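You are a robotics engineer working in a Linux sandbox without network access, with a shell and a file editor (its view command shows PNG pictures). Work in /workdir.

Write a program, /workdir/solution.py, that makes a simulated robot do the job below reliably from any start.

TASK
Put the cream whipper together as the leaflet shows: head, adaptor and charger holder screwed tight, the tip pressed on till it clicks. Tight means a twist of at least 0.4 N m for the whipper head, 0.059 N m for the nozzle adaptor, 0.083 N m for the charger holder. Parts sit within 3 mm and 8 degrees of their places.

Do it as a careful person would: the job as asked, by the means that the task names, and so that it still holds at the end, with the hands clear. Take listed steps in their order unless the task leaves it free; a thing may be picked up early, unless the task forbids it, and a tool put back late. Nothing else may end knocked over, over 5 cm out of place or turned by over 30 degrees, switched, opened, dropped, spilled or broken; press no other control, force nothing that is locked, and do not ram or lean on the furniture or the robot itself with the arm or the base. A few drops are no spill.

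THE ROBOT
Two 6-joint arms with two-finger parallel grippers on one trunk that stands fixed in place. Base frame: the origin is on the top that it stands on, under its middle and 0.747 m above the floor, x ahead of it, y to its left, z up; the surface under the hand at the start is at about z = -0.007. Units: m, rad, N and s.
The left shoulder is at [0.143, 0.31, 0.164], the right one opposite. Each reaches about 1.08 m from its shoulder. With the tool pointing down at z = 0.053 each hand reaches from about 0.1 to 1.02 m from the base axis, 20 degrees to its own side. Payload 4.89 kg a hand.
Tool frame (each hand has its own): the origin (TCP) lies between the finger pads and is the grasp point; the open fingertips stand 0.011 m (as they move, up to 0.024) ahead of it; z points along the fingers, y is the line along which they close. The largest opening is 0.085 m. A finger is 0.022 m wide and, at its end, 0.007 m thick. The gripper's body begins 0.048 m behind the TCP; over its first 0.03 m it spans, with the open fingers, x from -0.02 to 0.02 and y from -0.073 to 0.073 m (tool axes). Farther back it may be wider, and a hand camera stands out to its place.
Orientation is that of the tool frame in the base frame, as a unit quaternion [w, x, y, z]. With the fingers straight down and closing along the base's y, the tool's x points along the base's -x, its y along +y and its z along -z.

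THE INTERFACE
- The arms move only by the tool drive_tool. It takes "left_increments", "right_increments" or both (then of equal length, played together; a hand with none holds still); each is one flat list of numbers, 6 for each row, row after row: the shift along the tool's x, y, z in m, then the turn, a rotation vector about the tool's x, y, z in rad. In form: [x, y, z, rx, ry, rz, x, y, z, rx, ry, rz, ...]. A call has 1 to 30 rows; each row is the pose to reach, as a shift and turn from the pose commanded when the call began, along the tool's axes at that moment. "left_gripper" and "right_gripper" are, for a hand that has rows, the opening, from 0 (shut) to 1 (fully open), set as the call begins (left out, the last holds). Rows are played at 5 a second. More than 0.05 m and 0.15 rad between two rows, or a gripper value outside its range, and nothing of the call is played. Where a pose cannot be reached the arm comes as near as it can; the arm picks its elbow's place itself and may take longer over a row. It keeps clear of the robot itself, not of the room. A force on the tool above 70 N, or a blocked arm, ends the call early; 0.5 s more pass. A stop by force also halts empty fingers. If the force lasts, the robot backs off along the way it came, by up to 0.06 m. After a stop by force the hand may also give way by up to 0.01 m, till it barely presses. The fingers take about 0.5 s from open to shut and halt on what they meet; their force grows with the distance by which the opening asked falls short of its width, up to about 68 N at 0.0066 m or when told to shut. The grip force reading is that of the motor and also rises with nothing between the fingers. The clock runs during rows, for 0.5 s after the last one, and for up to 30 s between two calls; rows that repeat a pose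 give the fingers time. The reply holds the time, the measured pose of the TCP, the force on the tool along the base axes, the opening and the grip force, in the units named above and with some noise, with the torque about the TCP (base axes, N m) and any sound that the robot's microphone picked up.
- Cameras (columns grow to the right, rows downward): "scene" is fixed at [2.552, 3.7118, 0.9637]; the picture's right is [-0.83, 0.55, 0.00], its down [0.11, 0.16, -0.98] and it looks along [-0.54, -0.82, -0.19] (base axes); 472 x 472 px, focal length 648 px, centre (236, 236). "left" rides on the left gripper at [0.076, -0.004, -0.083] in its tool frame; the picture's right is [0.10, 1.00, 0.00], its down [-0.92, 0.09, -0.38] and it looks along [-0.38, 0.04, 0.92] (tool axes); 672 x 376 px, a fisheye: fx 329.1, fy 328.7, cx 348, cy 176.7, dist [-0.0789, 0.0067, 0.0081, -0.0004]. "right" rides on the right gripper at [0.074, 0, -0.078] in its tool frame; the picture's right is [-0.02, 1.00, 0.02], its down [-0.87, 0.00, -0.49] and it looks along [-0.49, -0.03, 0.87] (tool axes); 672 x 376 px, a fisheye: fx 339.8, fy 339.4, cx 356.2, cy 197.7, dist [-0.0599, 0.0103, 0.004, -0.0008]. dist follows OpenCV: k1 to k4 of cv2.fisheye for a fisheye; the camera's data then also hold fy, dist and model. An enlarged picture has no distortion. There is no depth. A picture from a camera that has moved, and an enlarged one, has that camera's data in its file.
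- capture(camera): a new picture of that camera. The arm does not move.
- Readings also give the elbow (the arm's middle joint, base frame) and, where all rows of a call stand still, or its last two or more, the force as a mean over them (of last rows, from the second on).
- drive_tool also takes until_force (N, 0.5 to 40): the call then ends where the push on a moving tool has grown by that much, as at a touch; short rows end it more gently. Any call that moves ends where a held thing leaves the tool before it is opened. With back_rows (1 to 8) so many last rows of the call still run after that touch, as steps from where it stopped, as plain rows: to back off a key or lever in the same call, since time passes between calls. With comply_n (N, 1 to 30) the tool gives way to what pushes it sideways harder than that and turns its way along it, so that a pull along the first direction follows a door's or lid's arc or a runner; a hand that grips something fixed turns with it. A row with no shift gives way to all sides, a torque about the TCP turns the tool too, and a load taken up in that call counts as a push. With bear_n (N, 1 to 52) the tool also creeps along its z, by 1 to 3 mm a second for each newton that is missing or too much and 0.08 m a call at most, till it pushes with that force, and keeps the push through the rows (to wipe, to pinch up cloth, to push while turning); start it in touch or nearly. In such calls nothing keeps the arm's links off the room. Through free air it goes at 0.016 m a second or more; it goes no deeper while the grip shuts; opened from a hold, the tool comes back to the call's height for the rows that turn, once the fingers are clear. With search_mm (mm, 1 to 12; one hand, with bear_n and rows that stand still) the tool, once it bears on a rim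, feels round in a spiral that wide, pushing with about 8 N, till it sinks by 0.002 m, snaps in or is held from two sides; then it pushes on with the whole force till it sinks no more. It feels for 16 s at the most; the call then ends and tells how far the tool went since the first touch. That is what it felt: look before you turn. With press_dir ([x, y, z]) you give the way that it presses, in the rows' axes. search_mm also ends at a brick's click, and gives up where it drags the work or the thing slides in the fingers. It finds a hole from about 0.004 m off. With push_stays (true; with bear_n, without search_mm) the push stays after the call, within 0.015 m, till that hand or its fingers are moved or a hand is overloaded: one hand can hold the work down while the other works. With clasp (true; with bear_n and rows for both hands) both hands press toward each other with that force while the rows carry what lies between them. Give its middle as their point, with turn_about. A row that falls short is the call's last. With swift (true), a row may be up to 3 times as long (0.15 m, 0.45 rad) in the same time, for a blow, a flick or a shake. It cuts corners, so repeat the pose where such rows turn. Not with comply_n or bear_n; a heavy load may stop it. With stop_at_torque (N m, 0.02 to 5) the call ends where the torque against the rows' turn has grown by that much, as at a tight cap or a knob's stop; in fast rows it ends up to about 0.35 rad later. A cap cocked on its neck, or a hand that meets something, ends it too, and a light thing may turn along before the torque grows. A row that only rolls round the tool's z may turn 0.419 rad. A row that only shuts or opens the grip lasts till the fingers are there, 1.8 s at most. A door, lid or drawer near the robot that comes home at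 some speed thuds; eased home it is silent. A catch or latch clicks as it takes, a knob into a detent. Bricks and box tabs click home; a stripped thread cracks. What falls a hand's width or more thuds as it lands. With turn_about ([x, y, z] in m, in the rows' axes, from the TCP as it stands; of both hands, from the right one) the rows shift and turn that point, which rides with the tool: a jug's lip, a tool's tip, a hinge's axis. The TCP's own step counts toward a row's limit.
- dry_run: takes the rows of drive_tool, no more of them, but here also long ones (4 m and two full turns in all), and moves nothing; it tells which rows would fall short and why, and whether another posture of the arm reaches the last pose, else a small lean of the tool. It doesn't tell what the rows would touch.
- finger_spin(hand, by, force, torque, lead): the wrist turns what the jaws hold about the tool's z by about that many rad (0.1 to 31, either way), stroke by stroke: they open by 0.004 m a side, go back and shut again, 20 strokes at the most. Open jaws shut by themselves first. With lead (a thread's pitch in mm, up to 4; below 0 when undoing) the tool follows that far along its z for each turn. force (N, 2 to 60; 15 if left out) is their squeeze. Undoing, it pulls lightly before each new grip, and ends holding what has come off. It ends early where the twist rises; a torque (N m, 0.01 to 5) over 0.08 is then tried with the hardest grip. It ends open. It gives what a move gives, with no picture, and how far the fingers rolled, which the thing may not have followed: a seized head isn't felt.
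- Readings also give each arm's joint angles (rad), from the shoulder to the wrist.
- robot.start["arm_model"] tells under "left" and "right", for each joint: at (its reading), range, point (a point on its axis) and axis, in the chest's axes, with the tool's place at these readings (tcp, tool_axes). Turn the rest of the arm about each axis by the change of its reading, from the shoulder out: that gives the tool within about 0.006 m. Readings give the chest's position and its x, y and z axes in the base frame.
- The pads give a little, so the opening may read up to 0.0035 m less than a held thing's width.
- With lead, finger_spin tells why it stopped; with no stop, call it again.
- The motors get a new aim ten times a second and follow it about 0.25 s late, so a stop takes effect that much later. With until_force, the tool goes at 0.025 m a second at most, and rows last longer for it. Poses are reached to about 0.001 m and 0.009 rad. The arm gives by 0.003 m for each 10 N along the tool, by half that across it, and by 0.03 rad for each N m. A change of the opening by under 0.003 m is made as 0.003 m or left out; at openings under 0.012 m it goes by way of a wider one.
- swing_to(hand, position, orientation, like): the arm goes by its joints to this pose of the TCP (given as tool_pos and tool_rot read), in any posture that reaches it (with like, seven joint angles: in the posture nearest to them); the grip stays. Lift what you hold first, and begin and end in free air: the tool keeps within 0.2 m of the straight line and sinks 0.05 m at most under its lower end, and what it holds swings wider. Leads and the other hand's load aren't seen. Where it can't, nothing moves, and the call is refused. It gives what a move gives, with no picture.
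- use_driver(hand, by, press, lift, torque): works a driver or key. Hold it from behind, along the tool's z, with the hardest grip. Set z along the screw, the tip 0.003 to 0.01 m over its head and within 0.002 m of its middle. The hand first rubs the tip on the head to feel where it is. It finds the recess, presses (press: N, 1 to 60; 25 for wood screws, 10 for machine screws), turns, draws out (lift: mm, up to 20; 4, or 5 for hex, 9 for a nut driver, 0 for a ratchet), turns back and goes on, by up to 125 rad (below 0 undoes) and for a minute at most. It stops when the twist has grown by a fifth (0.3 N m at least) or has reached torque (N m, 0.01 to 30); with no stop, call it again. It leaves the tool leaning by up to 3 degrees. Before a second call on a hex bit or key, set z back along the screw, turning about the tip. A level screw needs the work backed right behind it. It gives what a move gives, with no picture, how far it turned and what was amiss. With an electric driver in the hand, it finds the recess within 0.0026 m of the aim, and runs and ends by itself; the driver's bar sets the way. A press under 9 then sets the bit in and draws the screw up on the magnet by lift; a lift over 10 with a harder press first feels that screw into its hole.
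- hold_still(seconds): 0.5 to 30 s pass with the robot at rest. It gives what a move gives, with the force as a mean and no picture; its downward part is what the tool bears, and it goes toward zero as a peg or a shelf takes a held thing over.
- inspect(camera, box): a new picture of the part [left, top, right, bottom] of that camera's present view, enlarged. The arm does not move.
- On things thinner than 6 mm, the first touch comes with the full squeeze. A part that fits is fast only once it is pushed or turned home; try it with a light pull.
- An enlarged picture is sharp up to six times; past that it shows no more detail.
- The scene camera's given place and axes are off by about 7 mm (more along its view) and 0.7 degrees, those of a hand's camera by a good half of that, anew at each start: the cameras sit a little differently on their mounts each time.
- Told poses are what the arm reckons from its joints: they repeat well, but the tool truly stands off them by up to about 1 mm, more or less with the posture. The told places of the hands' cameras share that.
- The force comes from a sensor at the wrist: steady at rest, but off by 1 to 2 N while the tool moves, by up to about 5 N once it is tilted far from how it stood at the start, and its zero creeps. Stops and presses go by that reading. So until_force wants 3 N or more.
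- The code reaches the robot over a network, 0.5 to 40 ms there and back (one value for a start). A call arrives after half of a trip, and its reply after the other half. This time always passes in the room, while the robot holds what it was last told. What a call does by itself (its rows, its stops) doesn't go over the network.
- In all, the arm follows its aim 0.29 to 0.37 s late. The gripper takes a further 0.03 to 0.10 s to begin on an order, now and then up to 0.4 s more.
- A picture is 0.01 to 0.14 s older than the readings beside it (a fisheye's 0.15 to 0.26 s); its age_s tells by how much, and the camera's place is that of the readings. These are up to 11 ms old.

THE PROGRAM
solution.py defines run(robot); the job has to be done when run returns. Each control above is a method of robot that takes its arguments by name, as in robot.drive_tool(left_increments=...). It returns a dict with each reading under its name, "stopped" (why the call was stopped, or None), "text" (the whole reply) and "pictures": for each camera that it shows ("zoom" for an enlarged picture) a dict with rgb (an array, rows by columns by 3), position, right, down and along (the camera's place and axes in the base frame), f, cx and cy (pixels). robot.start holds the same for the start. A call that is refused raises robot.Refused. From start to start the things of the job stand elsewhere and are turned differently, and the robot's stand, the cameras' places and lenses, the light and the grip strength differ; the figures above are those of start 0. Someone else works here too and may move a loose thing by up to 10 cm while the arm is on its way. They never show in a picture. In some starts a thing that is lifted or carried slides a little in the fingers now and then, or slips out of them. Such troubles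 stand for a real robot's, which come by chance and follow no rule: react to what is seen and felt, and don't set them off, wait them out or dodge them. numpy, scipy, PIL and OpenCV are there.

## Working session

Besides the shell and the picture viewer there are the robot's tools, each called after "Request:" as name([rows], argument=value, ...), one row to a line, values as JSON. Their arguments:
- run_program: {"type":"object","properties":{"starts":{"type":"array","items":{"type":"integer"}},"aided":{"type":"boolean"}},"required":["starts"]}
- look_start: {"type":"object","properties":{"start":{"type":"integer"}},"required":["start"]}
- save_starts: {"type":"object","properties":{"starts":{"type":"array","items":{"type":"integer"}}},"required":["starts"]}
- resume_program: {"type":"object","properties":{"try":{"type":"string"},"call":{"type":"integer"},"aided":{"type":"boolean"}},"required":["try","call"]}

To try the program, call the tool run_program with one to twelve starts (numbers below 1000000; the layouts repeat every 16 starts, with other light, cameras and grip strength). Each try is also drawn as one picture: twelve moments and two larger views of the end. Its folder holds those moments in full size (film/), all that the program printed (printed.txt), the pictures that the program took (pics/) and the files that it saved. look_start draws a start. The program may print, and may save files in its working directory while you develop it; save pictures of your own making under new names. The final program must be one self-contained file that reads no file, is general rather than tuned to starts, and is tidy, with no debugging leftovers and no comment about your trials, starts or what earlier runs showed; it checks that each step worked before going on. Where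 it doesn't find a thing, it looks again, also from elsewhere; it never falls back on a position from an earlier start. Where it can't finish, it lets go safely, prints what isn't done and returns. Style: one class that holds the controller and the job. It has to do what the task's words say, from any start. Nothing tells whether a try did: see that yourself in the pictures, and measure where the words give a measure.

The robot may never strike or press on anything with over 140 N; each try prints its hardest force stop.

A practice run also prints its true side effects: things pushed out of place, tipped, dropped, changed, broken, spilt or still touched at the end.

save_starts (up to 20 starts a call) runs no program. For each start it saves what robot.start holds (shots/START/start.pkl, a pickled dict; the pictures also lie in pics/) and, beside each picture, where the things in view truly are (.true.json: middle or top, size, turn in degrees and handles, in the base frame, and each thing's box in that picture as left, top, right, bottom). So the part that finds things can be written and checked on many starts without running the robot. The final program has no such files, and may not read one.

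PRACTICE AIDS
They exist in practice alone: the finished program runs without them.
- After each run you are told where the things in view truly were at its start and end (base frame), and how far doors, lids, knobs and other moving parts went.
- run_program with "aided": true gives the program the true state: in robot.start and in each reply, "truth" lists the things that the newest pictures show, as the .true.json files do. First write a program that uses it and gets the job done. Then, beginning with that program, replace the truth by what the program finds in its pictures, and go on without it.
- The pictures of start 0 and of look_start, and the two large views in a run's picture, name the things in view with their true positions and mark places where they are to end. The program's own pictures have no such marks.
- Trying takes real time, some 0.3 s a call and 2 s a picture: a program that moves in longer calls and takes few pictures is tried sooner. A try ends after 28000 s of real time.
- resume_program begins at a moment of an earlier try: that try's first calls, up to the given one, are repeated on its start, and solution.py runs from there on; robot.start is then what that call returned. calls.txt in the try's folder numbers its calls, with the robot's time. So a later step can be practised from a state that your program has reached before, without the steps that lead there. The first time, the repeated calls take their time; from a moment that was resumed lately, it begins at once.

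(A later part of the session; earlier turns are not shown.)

```bash
cd /workdir; cat src/00_head.py src/10_robot.py
```

```text
"""Puts a cream whipper together with two arms: one steadies the bottle, the other fits the parts."""
import contextlib
import itertools
from types import SimpleNamespace

import cv2
import numpy as np
from scipy import ndimage
from scipy.sparse.csgraph import dijkstra
from scipy.spatial.distance import cdist
from scipy.spatial.transform import Rotation

MM = 0.001
UP = np.array([0.0, 0.0, 1.0])
HANDS = ("left", "right")
OTHER = {"left": "right", "right": "left"}

# The right arm; the left one is its mirror image.
MIRROR = {"left": np.array([1.0, -1.0, 1.0]), "right": np.ones(3)}
SHOULDER = np.array([0.06, -0.42, 0.164])
UPPER_ARM, FOREARM, WRIST_SIDE, WRIST_LINK, HAND_LENGTH = 0.425, 0.392, 0.134, 0.1, 0.2423
THICKEST = 0.062
JOINT_LOW = np.array([-1.6, -1.5, 0.25, -1.05, 0.3, -2.98])
JOINT_HIGH = np.array([2.3, 1.85, 2.78, 4.65, 2.84, 2.98])
JOINT_WEIGHT = np.array([1, 1, 1, 0.5, 0.5, 0.3])
OPEN = 0.085
JAW_PLAY = 0.012
TIP_GIVE = 0.7 * MM
STAND_OFF = 0.055
RIM_HEIGHT = 0.1
HOLD_HEIGHT, HOLD_SHORT = 0.072, 0.012
MIDDLE = np.array([0.35, 0.0, 0.0])
LOOKOUT = np.array([0.24, -0.15, 0.38])
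PICTURE = np.array([672, 376])
ATTEMPTS = 16
STROKES = 500

# The cells of the maps that are made of the table.
CELL = 0.004
MAP = np.dstack(np.meshgrid(np.arange(-0.5, 0.9, CELL), np.arange(-0.84, 0.84, CELL), [0.0], indexing="ij"))

# Half sections of the round things, upright as they go on the whipper: (radius, height) in mm.
# All sizes share one scale, which is measured.
PROFILES = {
    "bottle": [(0, 0), (28.5, 0), (28.5, 95), (27.6, 101), (22, 107.5), (22, 122), (19.2, 122), (19.2, 20), (0, 20)],
    "gasket": [(14.03, 0), (17.6, 0), (18.3, 6.5), (22, 6.5), (22, 9.4), (14.03, 9.4)],
    "head": [(23, 0), (27.1, 0), (27.1, 23.5), (24.9, 26.5), (0, 26.5), (0, 18), (23, 18)],
    "piston": [(0, 0), (2.9, 0), (3.65, 0.9), (3.65, 10), (5.72, 10), (5.72, 20.7), (4.9, 21.7), (1.85, 21.7),
               (1.85, 19), (0, 19)],
    "adaptor": [(6.9, 0), (8.7, 0), (9.5, 0.9), (9.5, 28.1), (8.7, 29), (4.05, 29), (4.05, 37.2), (3.3, 38), (2, 38),
                (2, 26), (6.9, 26)],
    "charger": [(0, 0), (3.3, 0), (3.95, 0.7), (3.95, 11.3), (6.7, 15), (8.45, 20), (8.45, 51.5), (7.3, 56.2),
                (4, 59.9), (0, 61)],
    "holder": [(9.8, 0), (12.3, 0), (12.3, 28.5), (12, 30), (12, 64), (11.1, 68.7), (10.65, 69.3), (6.8, 72), (0, 72),
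               (0, 66), (9.6, 62)],
    "tip": [(5.2, 0), (7.55, 0), (7.55, 13.3), (6.8, 17), (8, 24.7), (7.65, 31), (5.2, 39.6), (3.6, 39.6), (4.2, 1.2)],
    "valve port": [(0, 26), (6.2, 26), (6.2, 37), (5.67, 39.65), (4.8, 39.65), (4.1, 38), (4.1, 28), (0, 28)],
    "gas port": [(0, 26), (9, 26), (9, 35), (8.3, 37.8), (5.9, 37.8), (4.4, 35.8), (4.4, 27), (0, 27)],
    "lever": [(0, 0), (3.8, 0), (3.8, 15.5), (0, 15.5)],
}
PARTS = ("bottle", "gasket", "head", "piston", "adaptor", "charger", "holder", "tip")
PORTS = {"valve port": -16.05, "gas port": 15.05}
LEVER = np.array([(0, 13, 28.5), (0, 28, 29.5), (0, 40.5, 21), (0, 47.3, 5.3)])

# How much of a part's outline must be found for it to count as seen, and by what factor for that to be sure.
LEAST_FIT = dict.fromkeys(PARTS, 0.125) | {"bottle": 0.17, "gasket": 0.2, "head": 0.14}
SURE = 1.7

# Heights on a part in mm: the lowest that the fingertips may come, and the band that the pads can hold.
GRIPS = {"bottle": (77, 70, 96), "gasket": (4.3, 3, 9.4), "head": (6, 0, 23.5), "piston": (13, 10, 20.7),
         "adaptor": (13, 1, 28), "charger": (34, 20, 51.5), "holder": (44, 30, 64), "tip": (17, 20, 33)}

# What a part goes on, and in mm from that: its axis' offset, and the heights of its foot where it
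# can first touch, where it rests by itself, and where it is home.
SEATS = {"gasket": ("bottle", 0, 122, 120, 115.5), "head": ("bottle", 0, 125, 119, 110.4),
         "piston": ("head", -16.05, 39.7, 29.6, 29.6), "adaptor": ("head", -16.05, 51.3, 32.5, 26),
         "charger": ("head", 15.05, 37.8, 25.6, 25.6), "holder": ("head", 15.05, 86.6, 34, 26.2),
         "tip": ("head", -16.05, 64, 60, 55)}

# The twist in N m from which a part counts as tight.
TWISTS = {"head": 0.4, "adaptor": 0.059, "holder": 0.083}

# The forces in N with which the other parts are pushed home, one after the other.
PUSHES = {"gasket": (32, 50), "piston": (32, 50), "charger": (10,), "tip": (32, 50, 52)}

# How far from upright, in degrees, a part may be put down on the table, the best first.
TILTS = dict.fromkeys(PARTS, (0, 90)) | {"gasket": (0, 30, 60, 75, 85), "head": (0, 20, 40, 90)}


def unit(v):
    return np.asarray(v, float) / np.linalg.norm(v, axis=-1, keepdims=True)


def heading(angle):
    return np.stack([np.cos(angle), np.sin(angle), np.zeros_like(angle, dtype=float)], -1)


def pose(position, z=UP, x=(1.0, 0.0, 0.0)):
    """Frames at a position with the given z axis and an x axis as near to x as can be."""
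    position, z, x = np.broadcast_arrays(np.asarray(position, float), unit(z), np.asarray(x, float))
    y = unit(np.cross(z, x))
    frames = np.zeros(z.shape[:-1] + (4, 4))
    frames[..., :3, :] = np.stack([np.cross(y, z), y, z, position], -1)
    frames[..., 3, 3] = 1
    return frames


def motion(shift=(0, 0, 0), turn=(0, 0, 0)):
    frame = np.eye(4)
    frame[:3, :3] = Rotation.from_rotvec(turn).as_matrix()
    frame[:3, 3] = shift
    return frame


def step_between(a, b):
    """The shift and turn that lead from frame a to frame b, along the axes of a."""
    change = np.linalg.inv(a) @ b
    return np.concatenate([change[..., :3, 3], Rotation.from_matrix(change[..., :3, :3]).as_rotvec()], -1)


def shifted(frame, shift):
    frame = frame.copy()
    frame[..., :3, 3] += shift
    return frame


def placed(frame, points):
    return np.asarray(points, float) @ frame[:3, :3].T + frame[:3, 3]


def seen_from(frame, points):
    return (np.asarray(points, float) - frame[:3, 3]) @ frame[:3, :3]


def grid(*axes):
    return np.stack(np.meshgrid(*axes, indexing="ij"), -1).reshape(-1, len(axes)).astype(float)


def plan_distance(points, a, b):
    """Seen from above, how far points are from each of the lines from a to b."""
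    offsets, spans = (points - a[:, None])[..., :2], (b - a)[:, None, :2]
    part = np.clip(np.sum(offsets * spans, 2) / (np.sum(spans * spans, 2) + 1e-12), 0, 1)
    return np.linalg.norm(offsets - part[..., None] * spans, axis=2)


def from_shoulder(hand, points):
    """Seen from above, how far points are from an arm's shoulder."""
    return np.linalg.norm((points - SHOULDER * MIRROR[hand])[..., :2], axis=-1)


def beads(a, b, radius):
    """Balls (x, y, z, radius) that fill a rod from a to b."""
    count = int(np.linalg.norm(np.subtract(b, a)) / radius * 1.5) + 2
    return np.column_stack([np.linspace(a, b, count), np.full(count, radius)])


MAST = np.vstack([beads((0, 0, 0), (0, 0, 0.03), 0.057), beads((0, 0, 0.08), (-0.09, 0, 0.1), 0.048),
                  beads((-0.04, 0, 0.1), (-0.13, 0, 0.85), 0.042)])


class WhipperAssembler:
    """The controller and the job."""

    def __init__(self, robot):
        self.robot = robot
        self.reading = dict(robot.start)
        self.held = {hand: None for hand in HANDS}
        self.worker = self.helper = self.hold = self.site = None
        self.parts, self.last_seen = {}, {}
        self.fitted = {"bottle": np.eye(4)}
        self.random = np.random.default_rng(0)
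        self.variety = 0.0
        self.clicked = False
        self.scale = 1.05
        self.table = -0.005
        self.edge_distance = np.zeros(MAP.shape[:2])
        self.walls = []
        self.leaflet = np.zeros((0, 4))
        self.clutter = np.zeros((0, 4))
        self.lens, self.told_mount, self.mount, self.table_tone = {}, {}, {}, {}
        self.sections = {name: self.section(profile) for name, profile in PROFILES.items()}
        for hand in HANDS:
            picture = robot.start["pictures"].get(hand) or self.call("capture", camera=hand)["pictures"][hand]
            self.lens[hand] = {key: picture[key] for key in ("f", "fy", "cx", "cy", "dist") if key in picture}
            camera = pose(picture["position"], picture["along"], picture["right"])
            self.told_mount[hand] = self.mount[hand] = np.linalg.inv(self.tool(hand)) @ camera

    # ------------------------------------------------------------------ readings and plain moves

    def call(self, control, **arguments):
        reply = getattr(self.robot, control)(**arguments)
        self.reading.update(reply)
        self.clicked |= "snap" in reply["text"] or "click" in reply["text"]
        return reply

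    def tool(self, hand):
        turn = Rotation.from_quat(np.roll(self.reading[hand + "_tool_rot"], -1))
        return motion(self.reading[hand + "_tool_pos"], turn.as_rotvec())

    def joints(self, hand):
        return np.delete(self.reading[hand + "_joint angles"], 2)

    def width(self, hand):
        return self.reading[hand + "_grip_width"]

    def twist(self, hand):
        return self.reading[hand + "_ft_torque"][2]

    @staticmethod
    def roll_left(hand, q):
        """How far a wrist can still turn clockwise."""
        return JOINT_HIGH[5] - q[..., 5] * MIRROR[hand][1]

    def drive(self, hand, rows, opening=None, **options):
        options[hand + "_increments"] = np.round(rows, 6).ravel().tolist()
        if opening is not None:
            options[hand + "_gripper"] = float(np.clip(opening / OPEN, 0, 1))
        return self.call("drive_tool", **options)

    def set_jaws(self, hand, opening):
        self.drive(hand, np.zeros((1, 6)), opening)

    def rest(self):
        self.call("hold_still", seconds=0.5)

    def slide(self, hand, goal, speed=0.1, **options):
        """Moves the tool along a straight line."""
        step = step_between(self.tool(hand), goal)
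        count = max(np.linalg.norm(step[:3]) * 5 / speed, np.linalg.norm(step[3:]) / 0.13)
        count = int(np.clip(np.ceil(count), 1, 30))
        return self.drive(hand, np.outer(np.arange(1, count + 1) / count, step), **options)

    def lower(self, hand, distance, speed=0.1, **options):
        return self.slide(hand, shifted(self.tool(hand), -UP * distance), speed, **options)

    def withdraw(self, hand, shift):
        """Moves an empty hand away and tells whether it got there; a call ends where the fingers part from a thing."""
        goal = shifted(self.tool(hand), shift)
        if self.slide(hand, goal)["stopped"]:
            self.slide(hand, goal)
        return np.linalg.norm((goal - self.tool(hand))[:3, 3]) < 5 * MM

    def touch(self, hand, distance, speed=0.012):
        """Lowers the tool until it meets something; tells whether it did."""
        return bool(self.lower(hand, distance, speed, until_force=4)["stopped"])

    def press(self, hand, force, rows=8, **options):
        """Bears straight down."""
        way = (-UP @ self.tool(hand)[:3, :3]).tolist()
        return self.drive(hand, np.zeros((rows, 6)), bear_n=force, press_dir=way, **options)

    def align(self, hand, goal, tolerance=0.35 * MM):
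        """Moves along a straight line and takes out what the arm leaves over sideways."""
        if self.slide(hand, goal)["stopped"] or np.linalg.norm((goal - self.tool(hand))[:3, 3]) > 3 * MM:
            raise RuntimeError(f"the {hand} hand did not get there")
        for _ in range(6):
            tool = self.tool(hand)
            miss = (goal - tool)[:3, 3] * [1, 1, 0]
            if np.linalg.norm(miss) < tolerance:
                break
            self.drive(hand, [np.r_[0.7 * miss @ tool[:3, :3], 0, 0, 0]] * 2)
            tolerance += 0.04 * MM

    def turn(self, hand, centre, angle, sink=0.0, **options):
        """Turns the tool clockwise about the vertical through a point."""
        tool = self.tool(hand)
        down, count = -UP @ tool[:3, :3], int(np.ceil(abs(angle) / 0.1))
        rows = np.outer(np.arange(1, count + 1) / count, np.r_[down * sink, down * angle])
        return self.drive(hand, rows, turn_about=seen_from(tool, centre).tolist(), **options)

    def roll(self, hand, angle, opening=None):
        """Turns the wrist clockwise."""
        count = int(np.ceil(abs(angle) / 0.4))
        return self.drive(hand, np.outer(np.arange(1, count + 1) / count, (0, 0, 0, 0, 0, angle)), opening)

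    def follow(self, hand, route):
        """Plays a finely sampled route of joint angles as rows."""
        frames = self.skeleton(hand, route)[0]
        steps = step_between(frames[:-1], frames[1:])
        effort = np.max([np.linalg.norm(steps[:, :3], axis=1) / 0.04, np.linalg.norm(steps[:, 3:], axis=1) / 0.11,
                         np.abs(np.diff(route, axis=0)).max(1) / 0.15], axis=0)
        effort = np.concatenate([[0], np.cumsum(effort + 1e-9)])
        marks = np.linspace(0, effort[-1], int(np.ceil(effort[-1])) + 1)[1:]
        route = np.column_stack([np.interp(marks, effort, q) for q in route.T])
        route[:, 4] = np.copysign(np.maximum(np.abs(route[:, 4]), 0.025), route[:, 4])
        frames = self.skeleton(hand, route)[0]
        for first in range(0, len(frames), 18):
            chunk = frames[first:first + 18]
            reply = self.drive(hand, step_between(self.tool(hand), chunk))
            if reply["stopped"] or np.linalg.norm(self.tool(hand)[:3, 3] - chunk[-1, :3, 3]) > 0.008:
                raise RuntimeError(f"the {hand} arm did not get through")
        if np.abs(self.joints(hand) - route[-1]).max() > 0.2:
            raise RuntimeError(f"the {hand} arm took another posture")

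    # ------------------------------------------------------------------ the arms' geometry

    @staticmethod
    def skeleton(hand, q):
        """Tool frames and links (start, end, radius that the arms keep clear) for rows of joint angles."""
        q = np.atleast_2d(q)
        ahead, side = heading(q[:, 0]), heading(q[:, 0] + np.pi / 2)

        def leaning(angle):
            return np.sin(angle)[:, None] * ahead + np.cos(angle)[:, None] * UP

        pitch = q[:, 1] + q[:, 2] - q[:, 3]
        shoulder = np.tile(SHOULDER, (len(q), 1))
        elbow = shoulder + UPPER_ARM * leaning(q[:, 1])
        wrist = elbow + FOREARM * leaning(q[:, 1] + q[:, 2])
        link = leaning(pitch + np.pi / 2)
        knuckle = wrist + WRIST_SIDE * side
        centre = knuckle + WRIST_LINK * link
        z = np.sin(q[:, 4:5]) * leaning(pitch + np.pi) + np.cos(q[:, 4:5]) * side
        x = -link * np.cos(q[:, 5:]) - np.cross(z, link) * np.sin(q[:, 5:])
        links = [(shoulder - 0.13 * UP, shoulder, 0.1),
                 (shoulder + 0.04 * side, shoulder + 0.15 * side, 0.088),
                 (shoulder + 0.15 * side, elbow + 0.15 * side, 0.076),
                 (elbow + 0.02 * side, elbow + 0.16 * side, 0.095),
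                 (elbow + 0.007 * side, wrist + 0.007 * side, 0.058),
                 (wrist - 0.005 * side, wrist + 0.08 * side, 0.064),
                 (knuckle - 0.022 * link, centre, 0.042),
                 (centre - 0.022 * z, centre + 0.12 * z, 0.042)]
        mirror = MIRROR[hand]
        frames = pose((centre + HAND_LENGTH * z) * mirror, z * mirror, x * mirror)
< truncated lines 325-335 >
...:, 0]) - np.arcsin(WRIST_SIDE / radius)
            ahead, side = heading(base), heading(base + np.pi / 2)
            pitch = np.arctan2(-flip * np.sum(z * ahead, 1), -flip * z[:, 2])
            link = np.cos(pitch)[:, None] * ahead - np.sin(pitch)[:, None] * UP
            wrist = centre - WRIST_LINK * link
            out, up = np.sum(wrist * ahead, 1), wrist[:, 2]
            elbow = np.arccos((out ** 2 + up ** 2 - UPPER_ARM ** 2 - FOREARM ** 2) / (2 * UPPER_ARM * FOREARM))
            lift = np.arctan2(out, up) - np.arctan2(FOREARM * np.sin(elbow), UPPER_ARM + FOREARM * np.cos(elbow))
            roll = np.arctan2(-np.sum(x * np.cross(z, link), 1), -np.sum(x * link, 1))
            q = np.column_stack([base, lift, elbow, lift + elbow - pitch, np.arccos(np.sum(z * side, 1)), roll])
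            q[~(np.all((q >= JOINT_LOW) & (q <= JOINT_HIGH), 1) & (radius > 0.17))] = np.nan
        q[:, 4] *= flip
        return q

    @staticmethod
    def fingertip(opening):
        """How far the fingertips stand ahead of the tool's origin."""
        return np.sqrt(0.0572 ** 2 - (opening / 2 - 0.0055) ** 2) - 0.0323

    def hand_boxes(self, hand, opening, closed=None):
        """The hand as boxes (low corner, high corner), with the fingers anywhere from opening to closed."""
        opening = min(opening, OPEN)
        closed = opening if closed is None else closed
        inner, outer = closed / 2, opening / 2
        near, far = self.fingertip(opening), self.fingertip(closed)
        finger = np.array([[(-0.011, inner, near - 0.038), (0.011, outer + 0.0075, far)],
                           [(-0.008, inner, near - 0.038), (0.008, outer + 0.014, far - 0.004)],
                           [(-0.0135, inner, near - 0.055), (0.0135, outer + 0.031, far - 0.041)],
                           [(-0.0195, inner + 0.003, near - 0.065), (0.0195, outer + 0.016, far - 0.038)]])
        twin = np.sort(finger * [1, -1, 1], axis=1)
        camera = placed(self.mount[hand], (0, 0, -0.016))
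        body = [[(-0.02, -0.074, -0.1), (0.02, 0.074, -0.048)],
                [(-0.038, -0.044, -0.13), (0.038, 0.044, -0.1)],
                [(-0.056, -0.018, -0.124), (-0.03, 0.018, -0.085)],
                [camera - 0.018, camera + 0.018]]
        return np.concatenate([finger, twin, body])

    def arm_balls(self, hand, q=None, opening=None):
        frames, links = self.skeleton(hand, self.joints(hand) if q is None else q)
        balls = [beads(a[0], b[0], radius + 0.008) for a, b, radius in links]
        for low, high in self.hand_boxes(hand, self.width(hand) if opening is None else opening):
            radius = min(0.012, np.min(high - low) / 2)
            axes = [np.linspace(a + radius, b - radius, int((b - a) / 0.02) + 1) for a, b in zip(low, high)]
            points = placed(frames[0], grid(*axes))
            balls.append(np.column_stack([points, np.full(len(points), radius + 0.004)]))
        return np.vstack(balls)

    def profile(self, name):
        return np.array(PROFILES[name]) * MM * self.scale

    def radius(self, name):
        return self.profile(name)[:, 0].max()

    def length(self, name):
        return self.profile(name)[:, 1].max()

    def middle(self, name, frame):
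        return placed(frame, UP * self.length(name) / 2)

    def part_balls(self, name, frame):
        radius, length = self.radius(name), self.length(name)
        if radius < 0.018:
            balls = beads(UP * radius * 0.5, UP * (length - radius * 0.6), radius * 1.05)
        else:
            small = min(length / 2, 0.01)
            heights = np.linspace(small, length - small, int(length / 0.012) + 1)
            radii = np.where(heights > 0.108 * self.scale, self.radius("gasket"), radius) - small
            ring = heading(np.arange(14) * np.pi / 7)
            balls = np.array([(*(r * way + h * UP), small * 1.1) for r, h in zip(radii, heights) for way in ring])
        if name == "head":
            extras = [beads(a, b, 5) for a, b in zip(LEVER, LEVER[1:])]
            extras += [(PORTS["valve port"], 0, 33, 7), (PORTS["gas port"], 0, 30, 9.5)]
            balls = np.vstack([balls, np.vstack(extras) * MM * self.scale])
        return np.column_stack([placed(frame, balls[:, :3]), balls[:, 3]])

    def surroundings(self, without=()):
        """Balls that fill all that stands on the table, but for the robot and the named parts."""
        carried = [grip.name for grip in self.held.values() if grip and grip.carried]
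        balls = [self.leaflet, self.clutter]
        balls += [self.part_balls(name, frame) for name, frame in self.parts.items()
                  if name not in without and name not in carried]
        return np.vstack(balls)

    def obstacles(self, hand, without=()):
        return np.vstack([self.surroundings(without), self.arm_balls(OTHER[hand])])

    def floor(self, points):
        """The height of the table, or of an arm's foot plate, under points."""
        on_plate = (np.abs(points[..., 0] - SHOULDER[0]) < 0.093) & (np.abs(np.abs(points[..., 1]) + SHOULDER[1]) < 0.093)
        return self.table + 0.012 * on_plate

    def clearance(self, hand, q, balls, opening=None, closed=None, load=None, table_slack=0.0):
        """The room that is left round an arm for each row of joint angles, up to 0.05 m; below 0 it touches."""
        q = np.atleast_2d(q)
        result = np.full(len(q), -1.0)
        valid = ~np.isnan(q[:, 0])
        if not valid.any():
            return result
        frames, links = self.skeleton(hand, q[valid])
        boxes = self.hand_boxes(hand, self.width(hand) if opening is None else opening, closed)
        balls = np.vstack([MAST, balls])
        centres, radii = balls[:, :3], balls[:, 3]
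        squares = np.sum(centres ** 2, 1)

        def to_base(points):
            return np.einsum("nij,kj->nki", frames[:, :3, :3], points) + frames[:, None, :3, 3]

        def squared_distance(a):
            return np.maximum(squares - 2 * a @ centres.T + np.sum(a * a, 1)[:, None], 0)

        corners = np.vstack([grid(*box.T) for box in boxes])
        slack, corners = table_slack * (corners[:, 2] > 0), to_base(corners)
        gaps = [np.full(len(frames), 0.05), (corners[..., 2] - self.floor(corners) + slack).min(1)]
        gaps += [distance - (corners @ normal).max(1) for normal, distance in self.walls]
        for a, b, radius in links[1:]:
            span = np.linalg.norm(b[0] - a[0])
            along = (b - a) @ centres.T / span - np.sum(a * (b - a), 1)[:, None] / span
            nearest = np.clip(along, 0, span)
            distance = np.sqrt(np.maximum(squared_distance(a) - nearest * (2 * along - nearest), 0))
            distance[:, :len(MAST)] += max(radius - THICKEST, 0)
            gaps.append((distance - radii).min(1) - radius - 0.006)
            gaps.append(np.minimum(a[:, 2], b[:, 2]) - radius - self.table - 0.015)
            gaps += [d - np.maximum(a @ normal, b @ normal) - min(radius, THICKEST) for normal, d in self.walls]
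        outer = np.concatenate([corners] + [np.stack([a, (a + b) / 2, b], 1) for a, b, _ in links[5:]], 1)
        padding = np.r_[np.full(corners.shape[1], 0.004), np.full(9, 0.045)]
        for index, (a, b, radius) in enumerate(links[:5]):
            count = corners.shape[1] if index == 4 else len(padding)
            offset, span = outer[:, :count] - a[:, None], (b - a)[:, None]
            part = np.clip(np.sum(offset * span, 2) / np.sum(span * span, 2), 0, 1)
            gaps.append((np.linalg.norm(offset - part[..., None] * span, axis=2) - padding[:count]).min(1) - radius)
        gap = np.min(gaps, 0)
        rows, near = np.nonzero(squared_distance(to_base([(0.02, 0, -0.06)])[:, 0]) < (radii + 0.15) ** 2)
        local = np.einsum("nji,nj->ni", frames[rows, :3, :3], centres[near] - frames[rows, :3, 3])
        for low, high in boxes:
            np.minimum.at(gap, rows, np.linalg.norm(local - np.clip(local, low, high), axis=1) - radii[near])
        if load is not None:
            for point, radius in zip(to_base(load[:, :3]).transpose(1, 0, 2), load[:, 3]):
                gap = np.minimum(gap, (np.sqrt(squared_distance(point)) - radii).min(1) - radius)
                gap = np.minimum(gap, point[:, 2] - radius - self.floor(point) + table_slack)
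        result[valid] = gap
        return result

    def load(self, hand):
        grip = self.held[hand]
        return self.part_balls(grip.name, grip.frame) if grip else None

    # ------------------------------------------------------------------ routes

    @staticmethod
    def joint_line(a, b):
        return np.linspace(a, b, int(np.max(np.abs(b - a) * JOINT_WEIGHT) / 0.025) + 2)

    def straight_line(self, hand, q, shift):
        steps = np.linspace(0, 1, int(np.linalg.norm(shift) / 0.012) + 2)[1:, None] * shift
        frames = shifted(np.tile(self.skeleton(hand, q)[0], (len(steps), 1, 1)), steps)
        return np.vstack([q, self.solve(hand, frames, np.sign(q[4]))])

    @staticmethod
    def trackable(q):
        """Whether the arm keeps to a route of joint angles when it is given the tool's poses."""
        lift, elbow, wrist, bend = q.T[1:5]
        out = UPPER_ARM * np.sin(lift) + FOREARM * np.sin(lift + elbow) + WRIST_LINK * np.cos(lift + elbow - wrist)
        change = np.abs(q[-1] - q[0])
        return out.min() >= min(0.11, out[0]) and (np.abs(bend).min() > 0.15 or change[4] > 0.4 * change.max())

    def waypoints(self, a, b, count):
        """Postures scattered round the way from a to b, some near it and some far off."""
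        spread = np.linspace(0.3, 2, count)[:, None] * [0.5, 0.4, 0.5, 0.3, 0.4, 0.6]
        offsets = self.random.normal(size=(count, 6)) * spread
        offsets[:, 3] += offsets[:, 1] + offsets[:, 2]
        q = a + (b - a) * np.clip(self.random.uniform(-0.3, 1.3, (count, 6)), 0, 1) + offsets
        unflipped = np.where(np.arange(6) == 4, np.abs(q), q)
        return q[np.all((unflipped > JOINT_LOW) & (unflipped < JOINT_HIGH), 1)]

    def shortest_way(self, starts, goals, between, passable):
        """The indices of a start and a goal, and the shortest passable route from one to the other; or None."""
        nodes = np.vstack([starts, goals, between])
        costs = np.linalg.norm((nodes[:, None] - nodes) * JOINT_WEIGHT, axis=2) + 0.2
        first, ends = np.arange(len(starts)), np.arange(len(goals)) + len(starts)
        costs[first] += costs[0, first, None]
        costs[:, ends] += costs[ends[0], ends]
        for _ in range(600):
            totals, previous, _ = dijkstra(costs, indices=first, min_only=True, return_predecessors=True)
            path = [ends[np.argmin(totals[ends])]]
            if np.isinf(totals[path[0]]):
                break
            while previous[path[0]] >= 0:
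                path.insert(0, previous[path[0]])
            lines = {(a, b): self.joint_line(nodes[a], nodes[b]) for a, b in zip(path, path[1:])}
            blocked = [edge for edge, line in lines.items() if not passable(line)]
            if not blocked:
                return path[0], path[-1] - len(starts), np.vstack(list(lines.values()))
            costs[tuple(np.transpose(blocked))] = np.inf
        return None

    def plan(self, hand, start, goal, balls, low=False):
        """A free route between two postures: up, across and down; None if there is none."""
        load = self.load(hand)
        heights = self.skeleton(hand, [start, goal])[0][:, 2, 3]
        room = self.clearance(hand, [start, goal], balls, load=load)
        if room[1] < 0:
            return None

        def legs(end):
            lowest = heights.min() if low else max(heights.min(), self.table + 0.17)
            found = {}
            for rise in lowest - heights[end] + np.array([0, 0.05, 0.1, 0.16, 0.24, 0.34]):
                line = self.straight_line(hand, (start, goal)[end], UP * max(rise, 0))
                free = self.clearance(hand, line, balls, load=load) >= min(room[end], wanted / 2) - MM
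                count = max(np.argmin(np.append(free, False)), 1)
                found.setdefault(count, line[:count])
            return list(found.values())

        def passable(line):
            if not self.trackable(line) or self.clearance(hand, line[::5], balls, load=load).min() < min(room[0], 0) - MM:
                return False
            gap = self.clearance(hand, line, balls, load=load)
            ramp = np.arange(len(gap)) * 0.0005 - 0.002
            return np.all(gap >= np.minimum(wanted, np.minimum(gap[0] + ramp, gap[-1] + ramp[::-1])))

        stages = [(0.04, 30)] * (self.variety > 0) + [(0.02, 0)] + [(0.008, 0)] * low + [(0.02, 150), (0.008, 300)]
        for wanted, count in stages:
            ups, downs = legs(0), legs(1)
            between = self.waypoints(ups[-1][-1], downs[-1][-1], count)
            between = between[self.clearance(hand, between, balls, load=load) > wanted]
            way = self.shortest_way([up[-1] for up in ups], [down[-1] for down in downs], between, passable)
            if way:
                return np.vstack([ups[way[0]], way[2], downs[way[1]][::-1]])
        return None

    def travel(self, hand, goal, low=False):
        """Takes the arm to a tool frame or to joint angles; False if no free route leads there."""
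        goal = self.solve(hand, goal)[0] if np.ndim(goal) == 2 else goal
        route = None if np.isnan(goal[0]) else self.plan(hand, self.joints(hand), goal, self.obstacles(hand), low)
        if route is not None:
            self.follow(hand, route)
        return route is not None

    def go(self, hand, goal, low=False):
        if not self.travel(hand, goal, low):
            raise RuntimeError(f"the {hand} arm found no free way")

    def parking(self, hand, point=MIDDLE):
        """A posture with the arm drawn up and turned away from a point where the other one works."""
        postures = np.array([(base, -0.2, 0.95, 0.75, np.pi / 2, 0.0) for base in np.linspace(-1.5, 1.2, 10)])
        column = beads(np.r_[point[:2], 0], np.r_[point[:2], 0.4], 0.15)
        merit = (10 * np.minimum(self.clearance(hand, postures, self.surroundings(), OPEN), 0.03)
                 + self.clearance(hand, postures, column, OPEN) - 0.02 * np.abs(postures[:, 0] + 0.3))
        return postures[np.argmax(merit)]

    def park(self, hand, point=MIDDLE):
        """Takes an idle arm out of the way, after the other one if that bars its way."""
        posture, other = self.parking(hand, point), OTHER[hand]
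        if self.held[hand] or np.abs(self.joints(hand) - posture).max() < 0.03 or self.travel(hand, posture):
            return
        if not self.held[other] and self.travel(other, self.parking(other)):
            self.travel(hand, posture)

    def standing_by(self, hand, point=MIDDLE):
        """Balls that fill an arm as it stands while the other one works at a point."""
        return self.arm_balls(hand, None if self.held[hand] else self.parking(hand, point))
```

```bash
cd /workdir; cat src/20_vision.py
```

```text
    # ------------------------------------------------------------------ pictures

    def make_view(self, hand, picture):
        """A picture with its true camera pose and its colours relative to the table's."""
        tool = pose(picture["position"], picture["along"], picture["right"]) @ np.linalg.inv(self.told_mount[hand])
        rgb = picture["rgb"][..., :3].astype(np.float32)
        wide = "dist" in picture
        smooth = cv2.GaussianBlur(rgb, (0, 0), 0.7 if wide else 1.1)
        mix = np.array([[1, 0, 1 / 3], [-1, -1, 1 / 3], [0, 1, 1 / 3]], np.float32)
        view = SimpleNamespace(hand=hand, wide=wide, lens=picture, tool=tool, camera=tool @ self.mount[hand],
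                               opening=self.width(hand), colour=smooth @ mix * np.float32([1.2, 1.2, 1]),
                               tone=np.log(smooth + 12) @ mix, size=np.array(rgb.shape[1::-1]))
        if (hand, wide) in self.table_tone:
            self.balance(view)
        if wide:
            view.clear = ~self.robot_cover(view)
        return view

    def balance(self, view):
        """Takes the table's tone out of a view; wide and enlarged pictures each have their own cast."""
        view.tone -= self.table_tone[view.hand, view.wide]
        tone = view.tone[::6, ::6].reshape(-1, 3)
        bare = tone[np.all(np.abs(tone) < [0.06, 0.06, 0.6], 1)]
        if len(bare) > 0.15 * len(tone):
            view.tone -= np.median(bare, 0)

    def look(self, hand):
        return self.make_view(hand, self.call("capture", camera=hand)["pictures"][hand])

    def zoom(self, hand, point, radius):
        """An enlarged picture of a ball round the point."""
        camera = self.tool(hand) @ self.mount[hand]
        middle = self.project(SimpleNamespace(camera=camera, lens=self.lens[hand]), point)
        half = max(self.lens[hand]["f"] * radius / np.linalg.norm(point - camera[:3, 3]), 45)
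        middle = np.clip(middle, 20, PICTURE - 20)
        box = np.clip([middle - half, middle + half], 0, PICTURE).astype(int).ravel().tolist()
        return self.make_view(hand, self.call("inspect", camera=hand, box=box)["pictures"]["zoom"])

    @staticmethod
    def project(view, points):
        lens, local = view.lens, seen_from(view.camera, points)
        if "dist" in lens:
            across = np.hypot(local[..., 0], local[..., 1]) + 1e-12
            angle = np.minimum(np.arctan2(across, local[..., 2]), 1.6)
            gain = angle * np.polyval([*lens["dist"][::-1], 1], angle ** 2) / across
        else:
            gain = 1 / np.maximum(local[..., 2], 1e-3)
        focal = [lens["f"], lens.get("fy", lens["f"])]
        return local[..., :2] * gain[..., None] * focal + [lens["cx"] - 0.5, lens["cy"] - 0.5]

    @staticmethod
    def sample(image, pixels, outside=None):
        """The image's values at an array of pixel positions."""
        flat = pixels.reshape(-1, 2).astype(np.float32)
        sheet = np.resize(flat, (len(flat) // 1024 + 1, 1024, 2))
        border = cv2.BORDER_REPLICATE if outside is None else cv2.BORDER_CONSTANT
        values = cv2.remap(image, sheet, None, cv2.INTER_LINEAR, borderMode=border, borderValue=(outside or 0,) * 4)
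        return values.reshape((-1,) + image.shape[2:])[:len(flat)].reshape(pixels.shape[:-1] + image.shape[2:])

    @staticmethod
    def likeness(name, tone):
        """From 0 to 1, how well a tone suits a part."""
        red, blue, light = np.moveaxis(tone, -1, 0)
        margins = {
            "gasket": lambda: [(blue - 0.2) / 0.15, (blue + 0.8 * red - 0.03) / 0.1, (-red - 0.06) / 0.1],
            "piston": lambda: [(red - 0.33) / 0.2, (red + blue - 0.12) / 0.2],
            "adaptor": lambda: [(-blue - 0.25) / 0.25, (-blue - red - 0.05) / 0.2],
            "charger": lambda: [(blue - red - 0.17) / 0.16, (-red - 0.08) / 0.1, (0.08 - 0.8 * red - blue) / 0.1],
            "holder": lambda: [(-light - 0.35) / 0.3, (red + 0.02) / 0.08, (0.3 - np.hypot(red - 0.1, blue)) / 0.1],
            "tip": lambda: [(red - 0.055) / 0.06, (light + 0.1) / 0.25, (0.25 - np.hypot(red - 0.1, blue)) / 0.1],
            "lever": lambda: [(-light - 0.5) / 0.3, (0.3 - np.hypot(red - 0.1, blue)) / 0.1],
        }
        return np.clip(0.5 + np.min(margins[name](), 0), 0, 1) if name in margins else None

    def behind_fingers(self, view, points):
        eye, ends = self.mount[view.hand][:3, 3], seen_from(view.tool, points)
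        boxes = self.hand_boxes(view.hand, view.opening)[:9] + np.array([[-1], [1]]) * 0.4 * MM
        reach = (boxes[:, :, None] - eye) / (ends - eye + 1e-12)
        enter, leave = reach.min(1).max(2), reach.max(1).min(2)
        return np.any((enter < leave) & (enter < 1), 0)

    # ------------------------------------------------------------------ outlines and their fit

    @staticmethod
    def section(profile):
        """A profile's inside as a picture with five pixels to the mm."""
        image = np.zeros((700, 200), np.uint8)
        cv2.fillPoly(image, [np.round((np.array(profile) + [0, 2]) * 5).astype(np.int32)], 1)
        return cv2.erode(image, np.ones((3, 3))).astype(bool)

    @staticmethod
    def contour(profile, eye, spacing):
        """Rows of point, tangent, outward direction and rim flag for the edges of a round thing."""
        corner = np.array(profile, float)
        side = np.roll(corner, -1, 0) - corner
        normal = unit(side)[:, ::-1] * [1, -1]
        distance, bearing = np.hypot(eye[0], eye[1]) + 1e-9, np.arctan2(eye[1], eye[0])
        rows = []
        for i, (radius, height) in enumerate(corner):
            before, after = normal[i - 1], normal[i]
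            if radius > 0:
                angle = np.linspace(0, 2 * np.pi, max(int(2 * np.pi * radius / spacing), 12), endpoint=False)
                faces = [n[0] * (distance * np.cos(angle) - radius) + n[1] * (eye[2] - height) for n in (before, after)]
                convex = before[0] * after[1] > before[1] * after[0]
                rim = (faces[0] * faces[1] < 0) & convex
                crease = (np.minimum(*faces) > 0) & (before @ after < 0.8) & convex
                way, mean = heading(angle + bearing), before + after
                rows.append(np.column_stack([way * radius + UP * height, np.cross(UP, way),
                                             way * mean[0] + UP * mean[1], rim])[rim | crease])
            cosine = (after[0] * radius + after[1] * (height - eye[2])) / (after[0] * distance + 1e-12)
            if after[0] > 0 and abs(cosine) < 1:
                count = max(int(np.linalg.norm(side[i]) / spacing), 1)
                line = corner[i] + (np.arange(count)[:, None] + 0.5) / count * side[i]
                for sign in (-1, 1):
                    plane = np.array([heading(bearing + sign * np.arccos(cosine)), UP])
                    rest = np.r_[unit(side[i]) @ plane, after @ plane, 1]
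                    rows.append(np.column_stack([line @ plane, np.tile(rest, (count, 1))]))
        return np.vstack(rows)

    def solids(self, name):
        """The round things that make up a part and what is fitted on it, each with its frame in mm."""
        found = [(name, np.eye(4))]
        if name == "head":
            found += [(port, motion((x, 0, 0))) for port, x in PORTS.items()]
            found += [("lever", pose(a, b - a)) for a, b in zip(LEVER, LEVER[1:])]
        for part, (base, *_) in SEATS.items():
            if base == name and part in self.fitted:
                found.append((part, motion(seen_from(self.fitted[name], self.fitted[part][:3, 3]) / MM / self.scale)))
        return found

    def outline(self, solids, view, frame):
        """The edges of solids that a view can see: points, tangents, outward directions, and whose rim each is."""
        inverse = np.linalg.inv(frame)
        eye = placed(inverse, view.camera[:3, 3])
        rows, owners = [], []
        for name, local in solids:
            spacing = 0.6 + max(radius for radius, _ in PROFILES[name]) / 16
            edge = self.contour(PROFILES[name], seen_from(local, eye), spacing)
            if name == "lever":
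                edge = edge[edge[:, 5] > 0.9]
            if name == "bottle" and eye[2] - 122 > 0.6 * np.hypot(*eye[:2]):
                edge = edge[(edge[:, 2] > 120) | (np.arange(len(edge)) % 3 == 0)]
            turn = local[:3, :3].T
            rows.append(np.hstack([placed(local, edge[:, :3]), edge[:, 3:6] @ turn, edge[:, 6:9] @ turn]))
            owners.append(np.where(edge[:, 9] > 0, name, ""))
        rows, owners = np.vstack(rows), np.concatenate(owners)
        rays = rows[:, None, :3] + np.geomspace(0.8, 90, 44)[:, None] * unit(eye - rows[:, None, :3])
        points = placed(frame, rows[:, :3])
        hidden = self.behind_fingers(view, points)
        for name, local in solids:
            x, y, z = np.moveaxis(seen_from(local, rays), -1, 0)
            cell = np.clip(z * 5 + 10.5, 0, 699).astype(int), np.minimum(np.hypot(x, y) * 5 + 0.5, 199).astype(int)
            hidden |= self.sections[name][cell].any(1)
        turn = frame[:3, :3].T
        return points[~hidden], rows[~hidden, 3:6] @ turn, rows[~hidden, 6:9] @ turn, owners[~hidden]

    def edge_candidates(self, view, pixels, normals, owners, reach):
        """Along each normal, the offsets and strengths of the three best edges."""
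        offsets = np.arange(-reach - 4, reach + 5)
        line = pixels[:, None] + offsets[:, None] * normals[:, None]
        along = normals[:, None, ::-1] * [1, -1]
        strips = [self.sample(view.colour, line + along * k) for k in (-2, 0, 2)]
        slope = np.linalg.norm(np.gradient(np.mean(strips, 0), axis=1), axis=2)
        askew = np.linalg.norm(strips[2] - strips[0], axis=2) / 4
        strength = np.maximum(slope - 1.2 * askew - 0.4, 0)
        strength = (strength / (strength + 2.5))[:, 4:-4]
        for name in set(owners):
            mine = owners == name
            like = self.likeness(name, self.sample(view.tone, line[mine]))
            if like is not None:
                strength[mine] *= 0.3 + 0.7 * like[:, :-8] * (1 - like[:, 8:])
        low, middle, high = slope[:, 3:-5], slope[:, 4:-4], slope[:, 5:-3]
        strength[(middle < low) | (middle <= high)] = 0
        exact = offsets[4:-4] + np.clip((high - low) / np.maximum(4 * middle - 2 * low - 2 * high, 1e-6), -0.5, 0.5)
        best = np.argsort(-strength, axis=1)[:, :3]
        return np.take_along_axis(exact, best, 1), np.take_along_axis(strength, best, 1)

    @staticmethod
    def consensus(slopes, offsets, strengths, state, tolerance, draws):
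        """The change of a pose's parameters that brings most outline points onto edges, and how well each lies."""
        count, size = slopes.shape
        changes = np.zeros((1, size))

        def agreement(trials):
            miss = offsets - (trials @ slopes.T)[..., None]
            return strengths / (1 + (miss / tolerance) ** 2 / 2) ** 2

        def score(trials):
            return agreement(trials).max(2).mean(1) - 0.004 * np.sum((state + trials) ** 2, 1)

        def least_squares(weights, rows, targets):
            weighted = (rows * weights[..., None]).transpose(0, 2, 1)
            right = weighted @ targets[..., None] - tolerance ** 2 * state[:, None]
            return np.linalg.solve(weighted @ rows + tolerance ** 2 * np.eye(size), right)[..., 0]

        if draws:
            chance = strengths.ravel().astype(float) ** 3 + 1e-9
            drawn = np.random.default_rng(0).choice(3 * count, (draws, max(size - 1, 2)), p=chance / chance.sum())
            trials = least_squares(np.ones(drawn.shape), slopes[drawn // 3], offsets.ravel()[drawn])
            changes = np.vstack([changes, trials[np.argsort(-score(trials))[:24]]])
        for _ in range(8):
            match = agreement(changes)
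            changes = least_squares(match.max(2), slopes[None], offsets[np.arange(count), match.argmax(2)])
        best = changes[np.argmax(score(changes))]
        return best, agreement(best[None]).max(2)[0]

    def fit(self, views, outline, frame, pivot, spread):
        """Moves a frame until the outline lies on the views' edges.

        The spread tells how unsure the frame is: three shifts and three turns along the pivot's
        axes, then its scale. Gives the frame, how much of the outline was found (0 to 1), and how
        much of that lies all round rather than on one side.
        """
        basis = np.diag(spread)[np.asarray(spread) > 0]
        state = np.zeros(len(basis))

        def moved(values):
            change = values @ basis
            return pivot @ motion(change[:3], change[3:6]) @ np.diag([1 + change[6]] * 3 + [1]) @ np.linalg.inv(pivot)

        for sigmas, draws in ((2.5, 700), (1.0, 400), (0.3, 200), (0, 0)):
            here = moved(state)
            nudges = [moved(state + 0.01 * axis) @ np.linalg.inv(here) for axis in np.eye(len(basis))]
            lines = []
            for view in views:
                points, tangents, outwards, owners = outline(view, here @ frame)
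                pixels = self.project(view, points)
                normals = unit(self.project(view, points + 0.01 * tangents) - pixels + 1e-12)[:, ::-1] * [1, -1]
                normals *= np.sign(np.sum((self.project(view, points + 0.01 * outwards) - pixels) * normals, 1))[:, None]
                slopes = np.column_stack([np.sum((self.project(view, placed(nudge, points)) - pixels) * normals, 1)
                                          for nudge in nudges]) * 100
                inside = np.all((pixels > 3) & (pixels < view.size - 4), 1)
                if inside.sum() >= 8:
                    lines.append((view, pixels[inside], normals[inside], owners[inside], slopes[inside]))
            if not lines:
                return frame, 0.0
            slopes = np.vstack([line[4] for line in lines])
            reach = int(np.clip(sigmas * np.percentile(np.linalg.norm(slopes, axis=1), 70), 4, 110))
            offsets, strengths = map(np.vstack, zip(*(self.edge_candidates(*line[:4], reach) for line in lines)))
            change, found = self.consensus(slopes, offsets, strengths, state, max(1.5, reach / 14), draws)
            state += change
        one_sided = np.linalg.norm(found @ np.vstack([line[2] @ line[0].camera[:3, :2].T for line in lines]))
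        return moved(state) @ frame, found.mean(), found.mean() - 0.8 * one_sided / len(found)

    def fit_part(self, views, name, frame, pivot, spread, squash=1.0):
        solids = self.solids(name)
        sized = frame @ np.diag([*(np.array([1, squash, 1]) * MM * self.scale), 1])
        sized, quality, all_round = self.fit(views, lambda view, at: self.outline(solids, view, at), sized, pivot, spread)
        return SimpleNamespace(frame=pose(sized[:3, 3], sized[:3, 2], sized[:3, 0]), quality=quality,
                               all_round=all_round, scale=np.linalg.norm(sized[:3, 2]) / MM)

    def pad_outline(self, view, frame):
        """The edges of the finger pads, in the form that outline gives; the frame is the tool's, in mm."""
        inner, tip = view.opening / 2 / MM + 0.15, self.fingertip(view.opening) / MM
        outer, seam, base = inner + 6.6, inner + 1.58, tip - 37.5
        edges = [((11, outer, base + 2), (11, outer, tip - 5), (0, 1, 0), ""),
                 ((11, seam, base + 2), (11, seam, tip - 5), (0, 1, 0), ""),
                 ((11, seam, base), (11, outer, base), (0, 0, -1), ""),
                 ((-6, inner, tip), (6, inner, tip), (0, -1, 1), "lever"),
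                 ((-11, inner, base + 2), (-11, inner, tip - 5), (-1, -1, 0), "lever"),
                 ((-11, inner + 0.3, base), (-11, inner + 2, base), (-1, 0, -1), "")]
        rows, owners = [], []
        for (start, end, outward, owner), sign in itertools.product(edges, (-1, 1)):
            start, end, outward = np.array([start, end, outward]) * [1, sign, 1]
            for point in np.linspace(start, end, 14):
                rows.append([placed(frame, point), frame[:3, :3] @ unit(end - start), frame[:3, :3] @ outward])
                owners.append(owner)
        return (*np.array(rows).transpose(1, 0, 2), np.array(owners))

    def fit_mount(self, views):
        """Where a camera truly sits on its hand, from pictures of the finger pads."""
        tool = views[0].tool
        sized = tool @ np.diag([MM, MM, MM, 1])
        for spread in ([4 * MM] * 3 + [0.008] * 3 + [0], [1 * MM] * 3 + [0.006] * 3 + [0]):
            sized = self.fit(views, self.pad_outline, sized, tool, spread)[0]
        return np.linalg.inv(pose(sized[:3, 3], sized[:3, 2], sized[:3, 0])) @ views[0].camera
```

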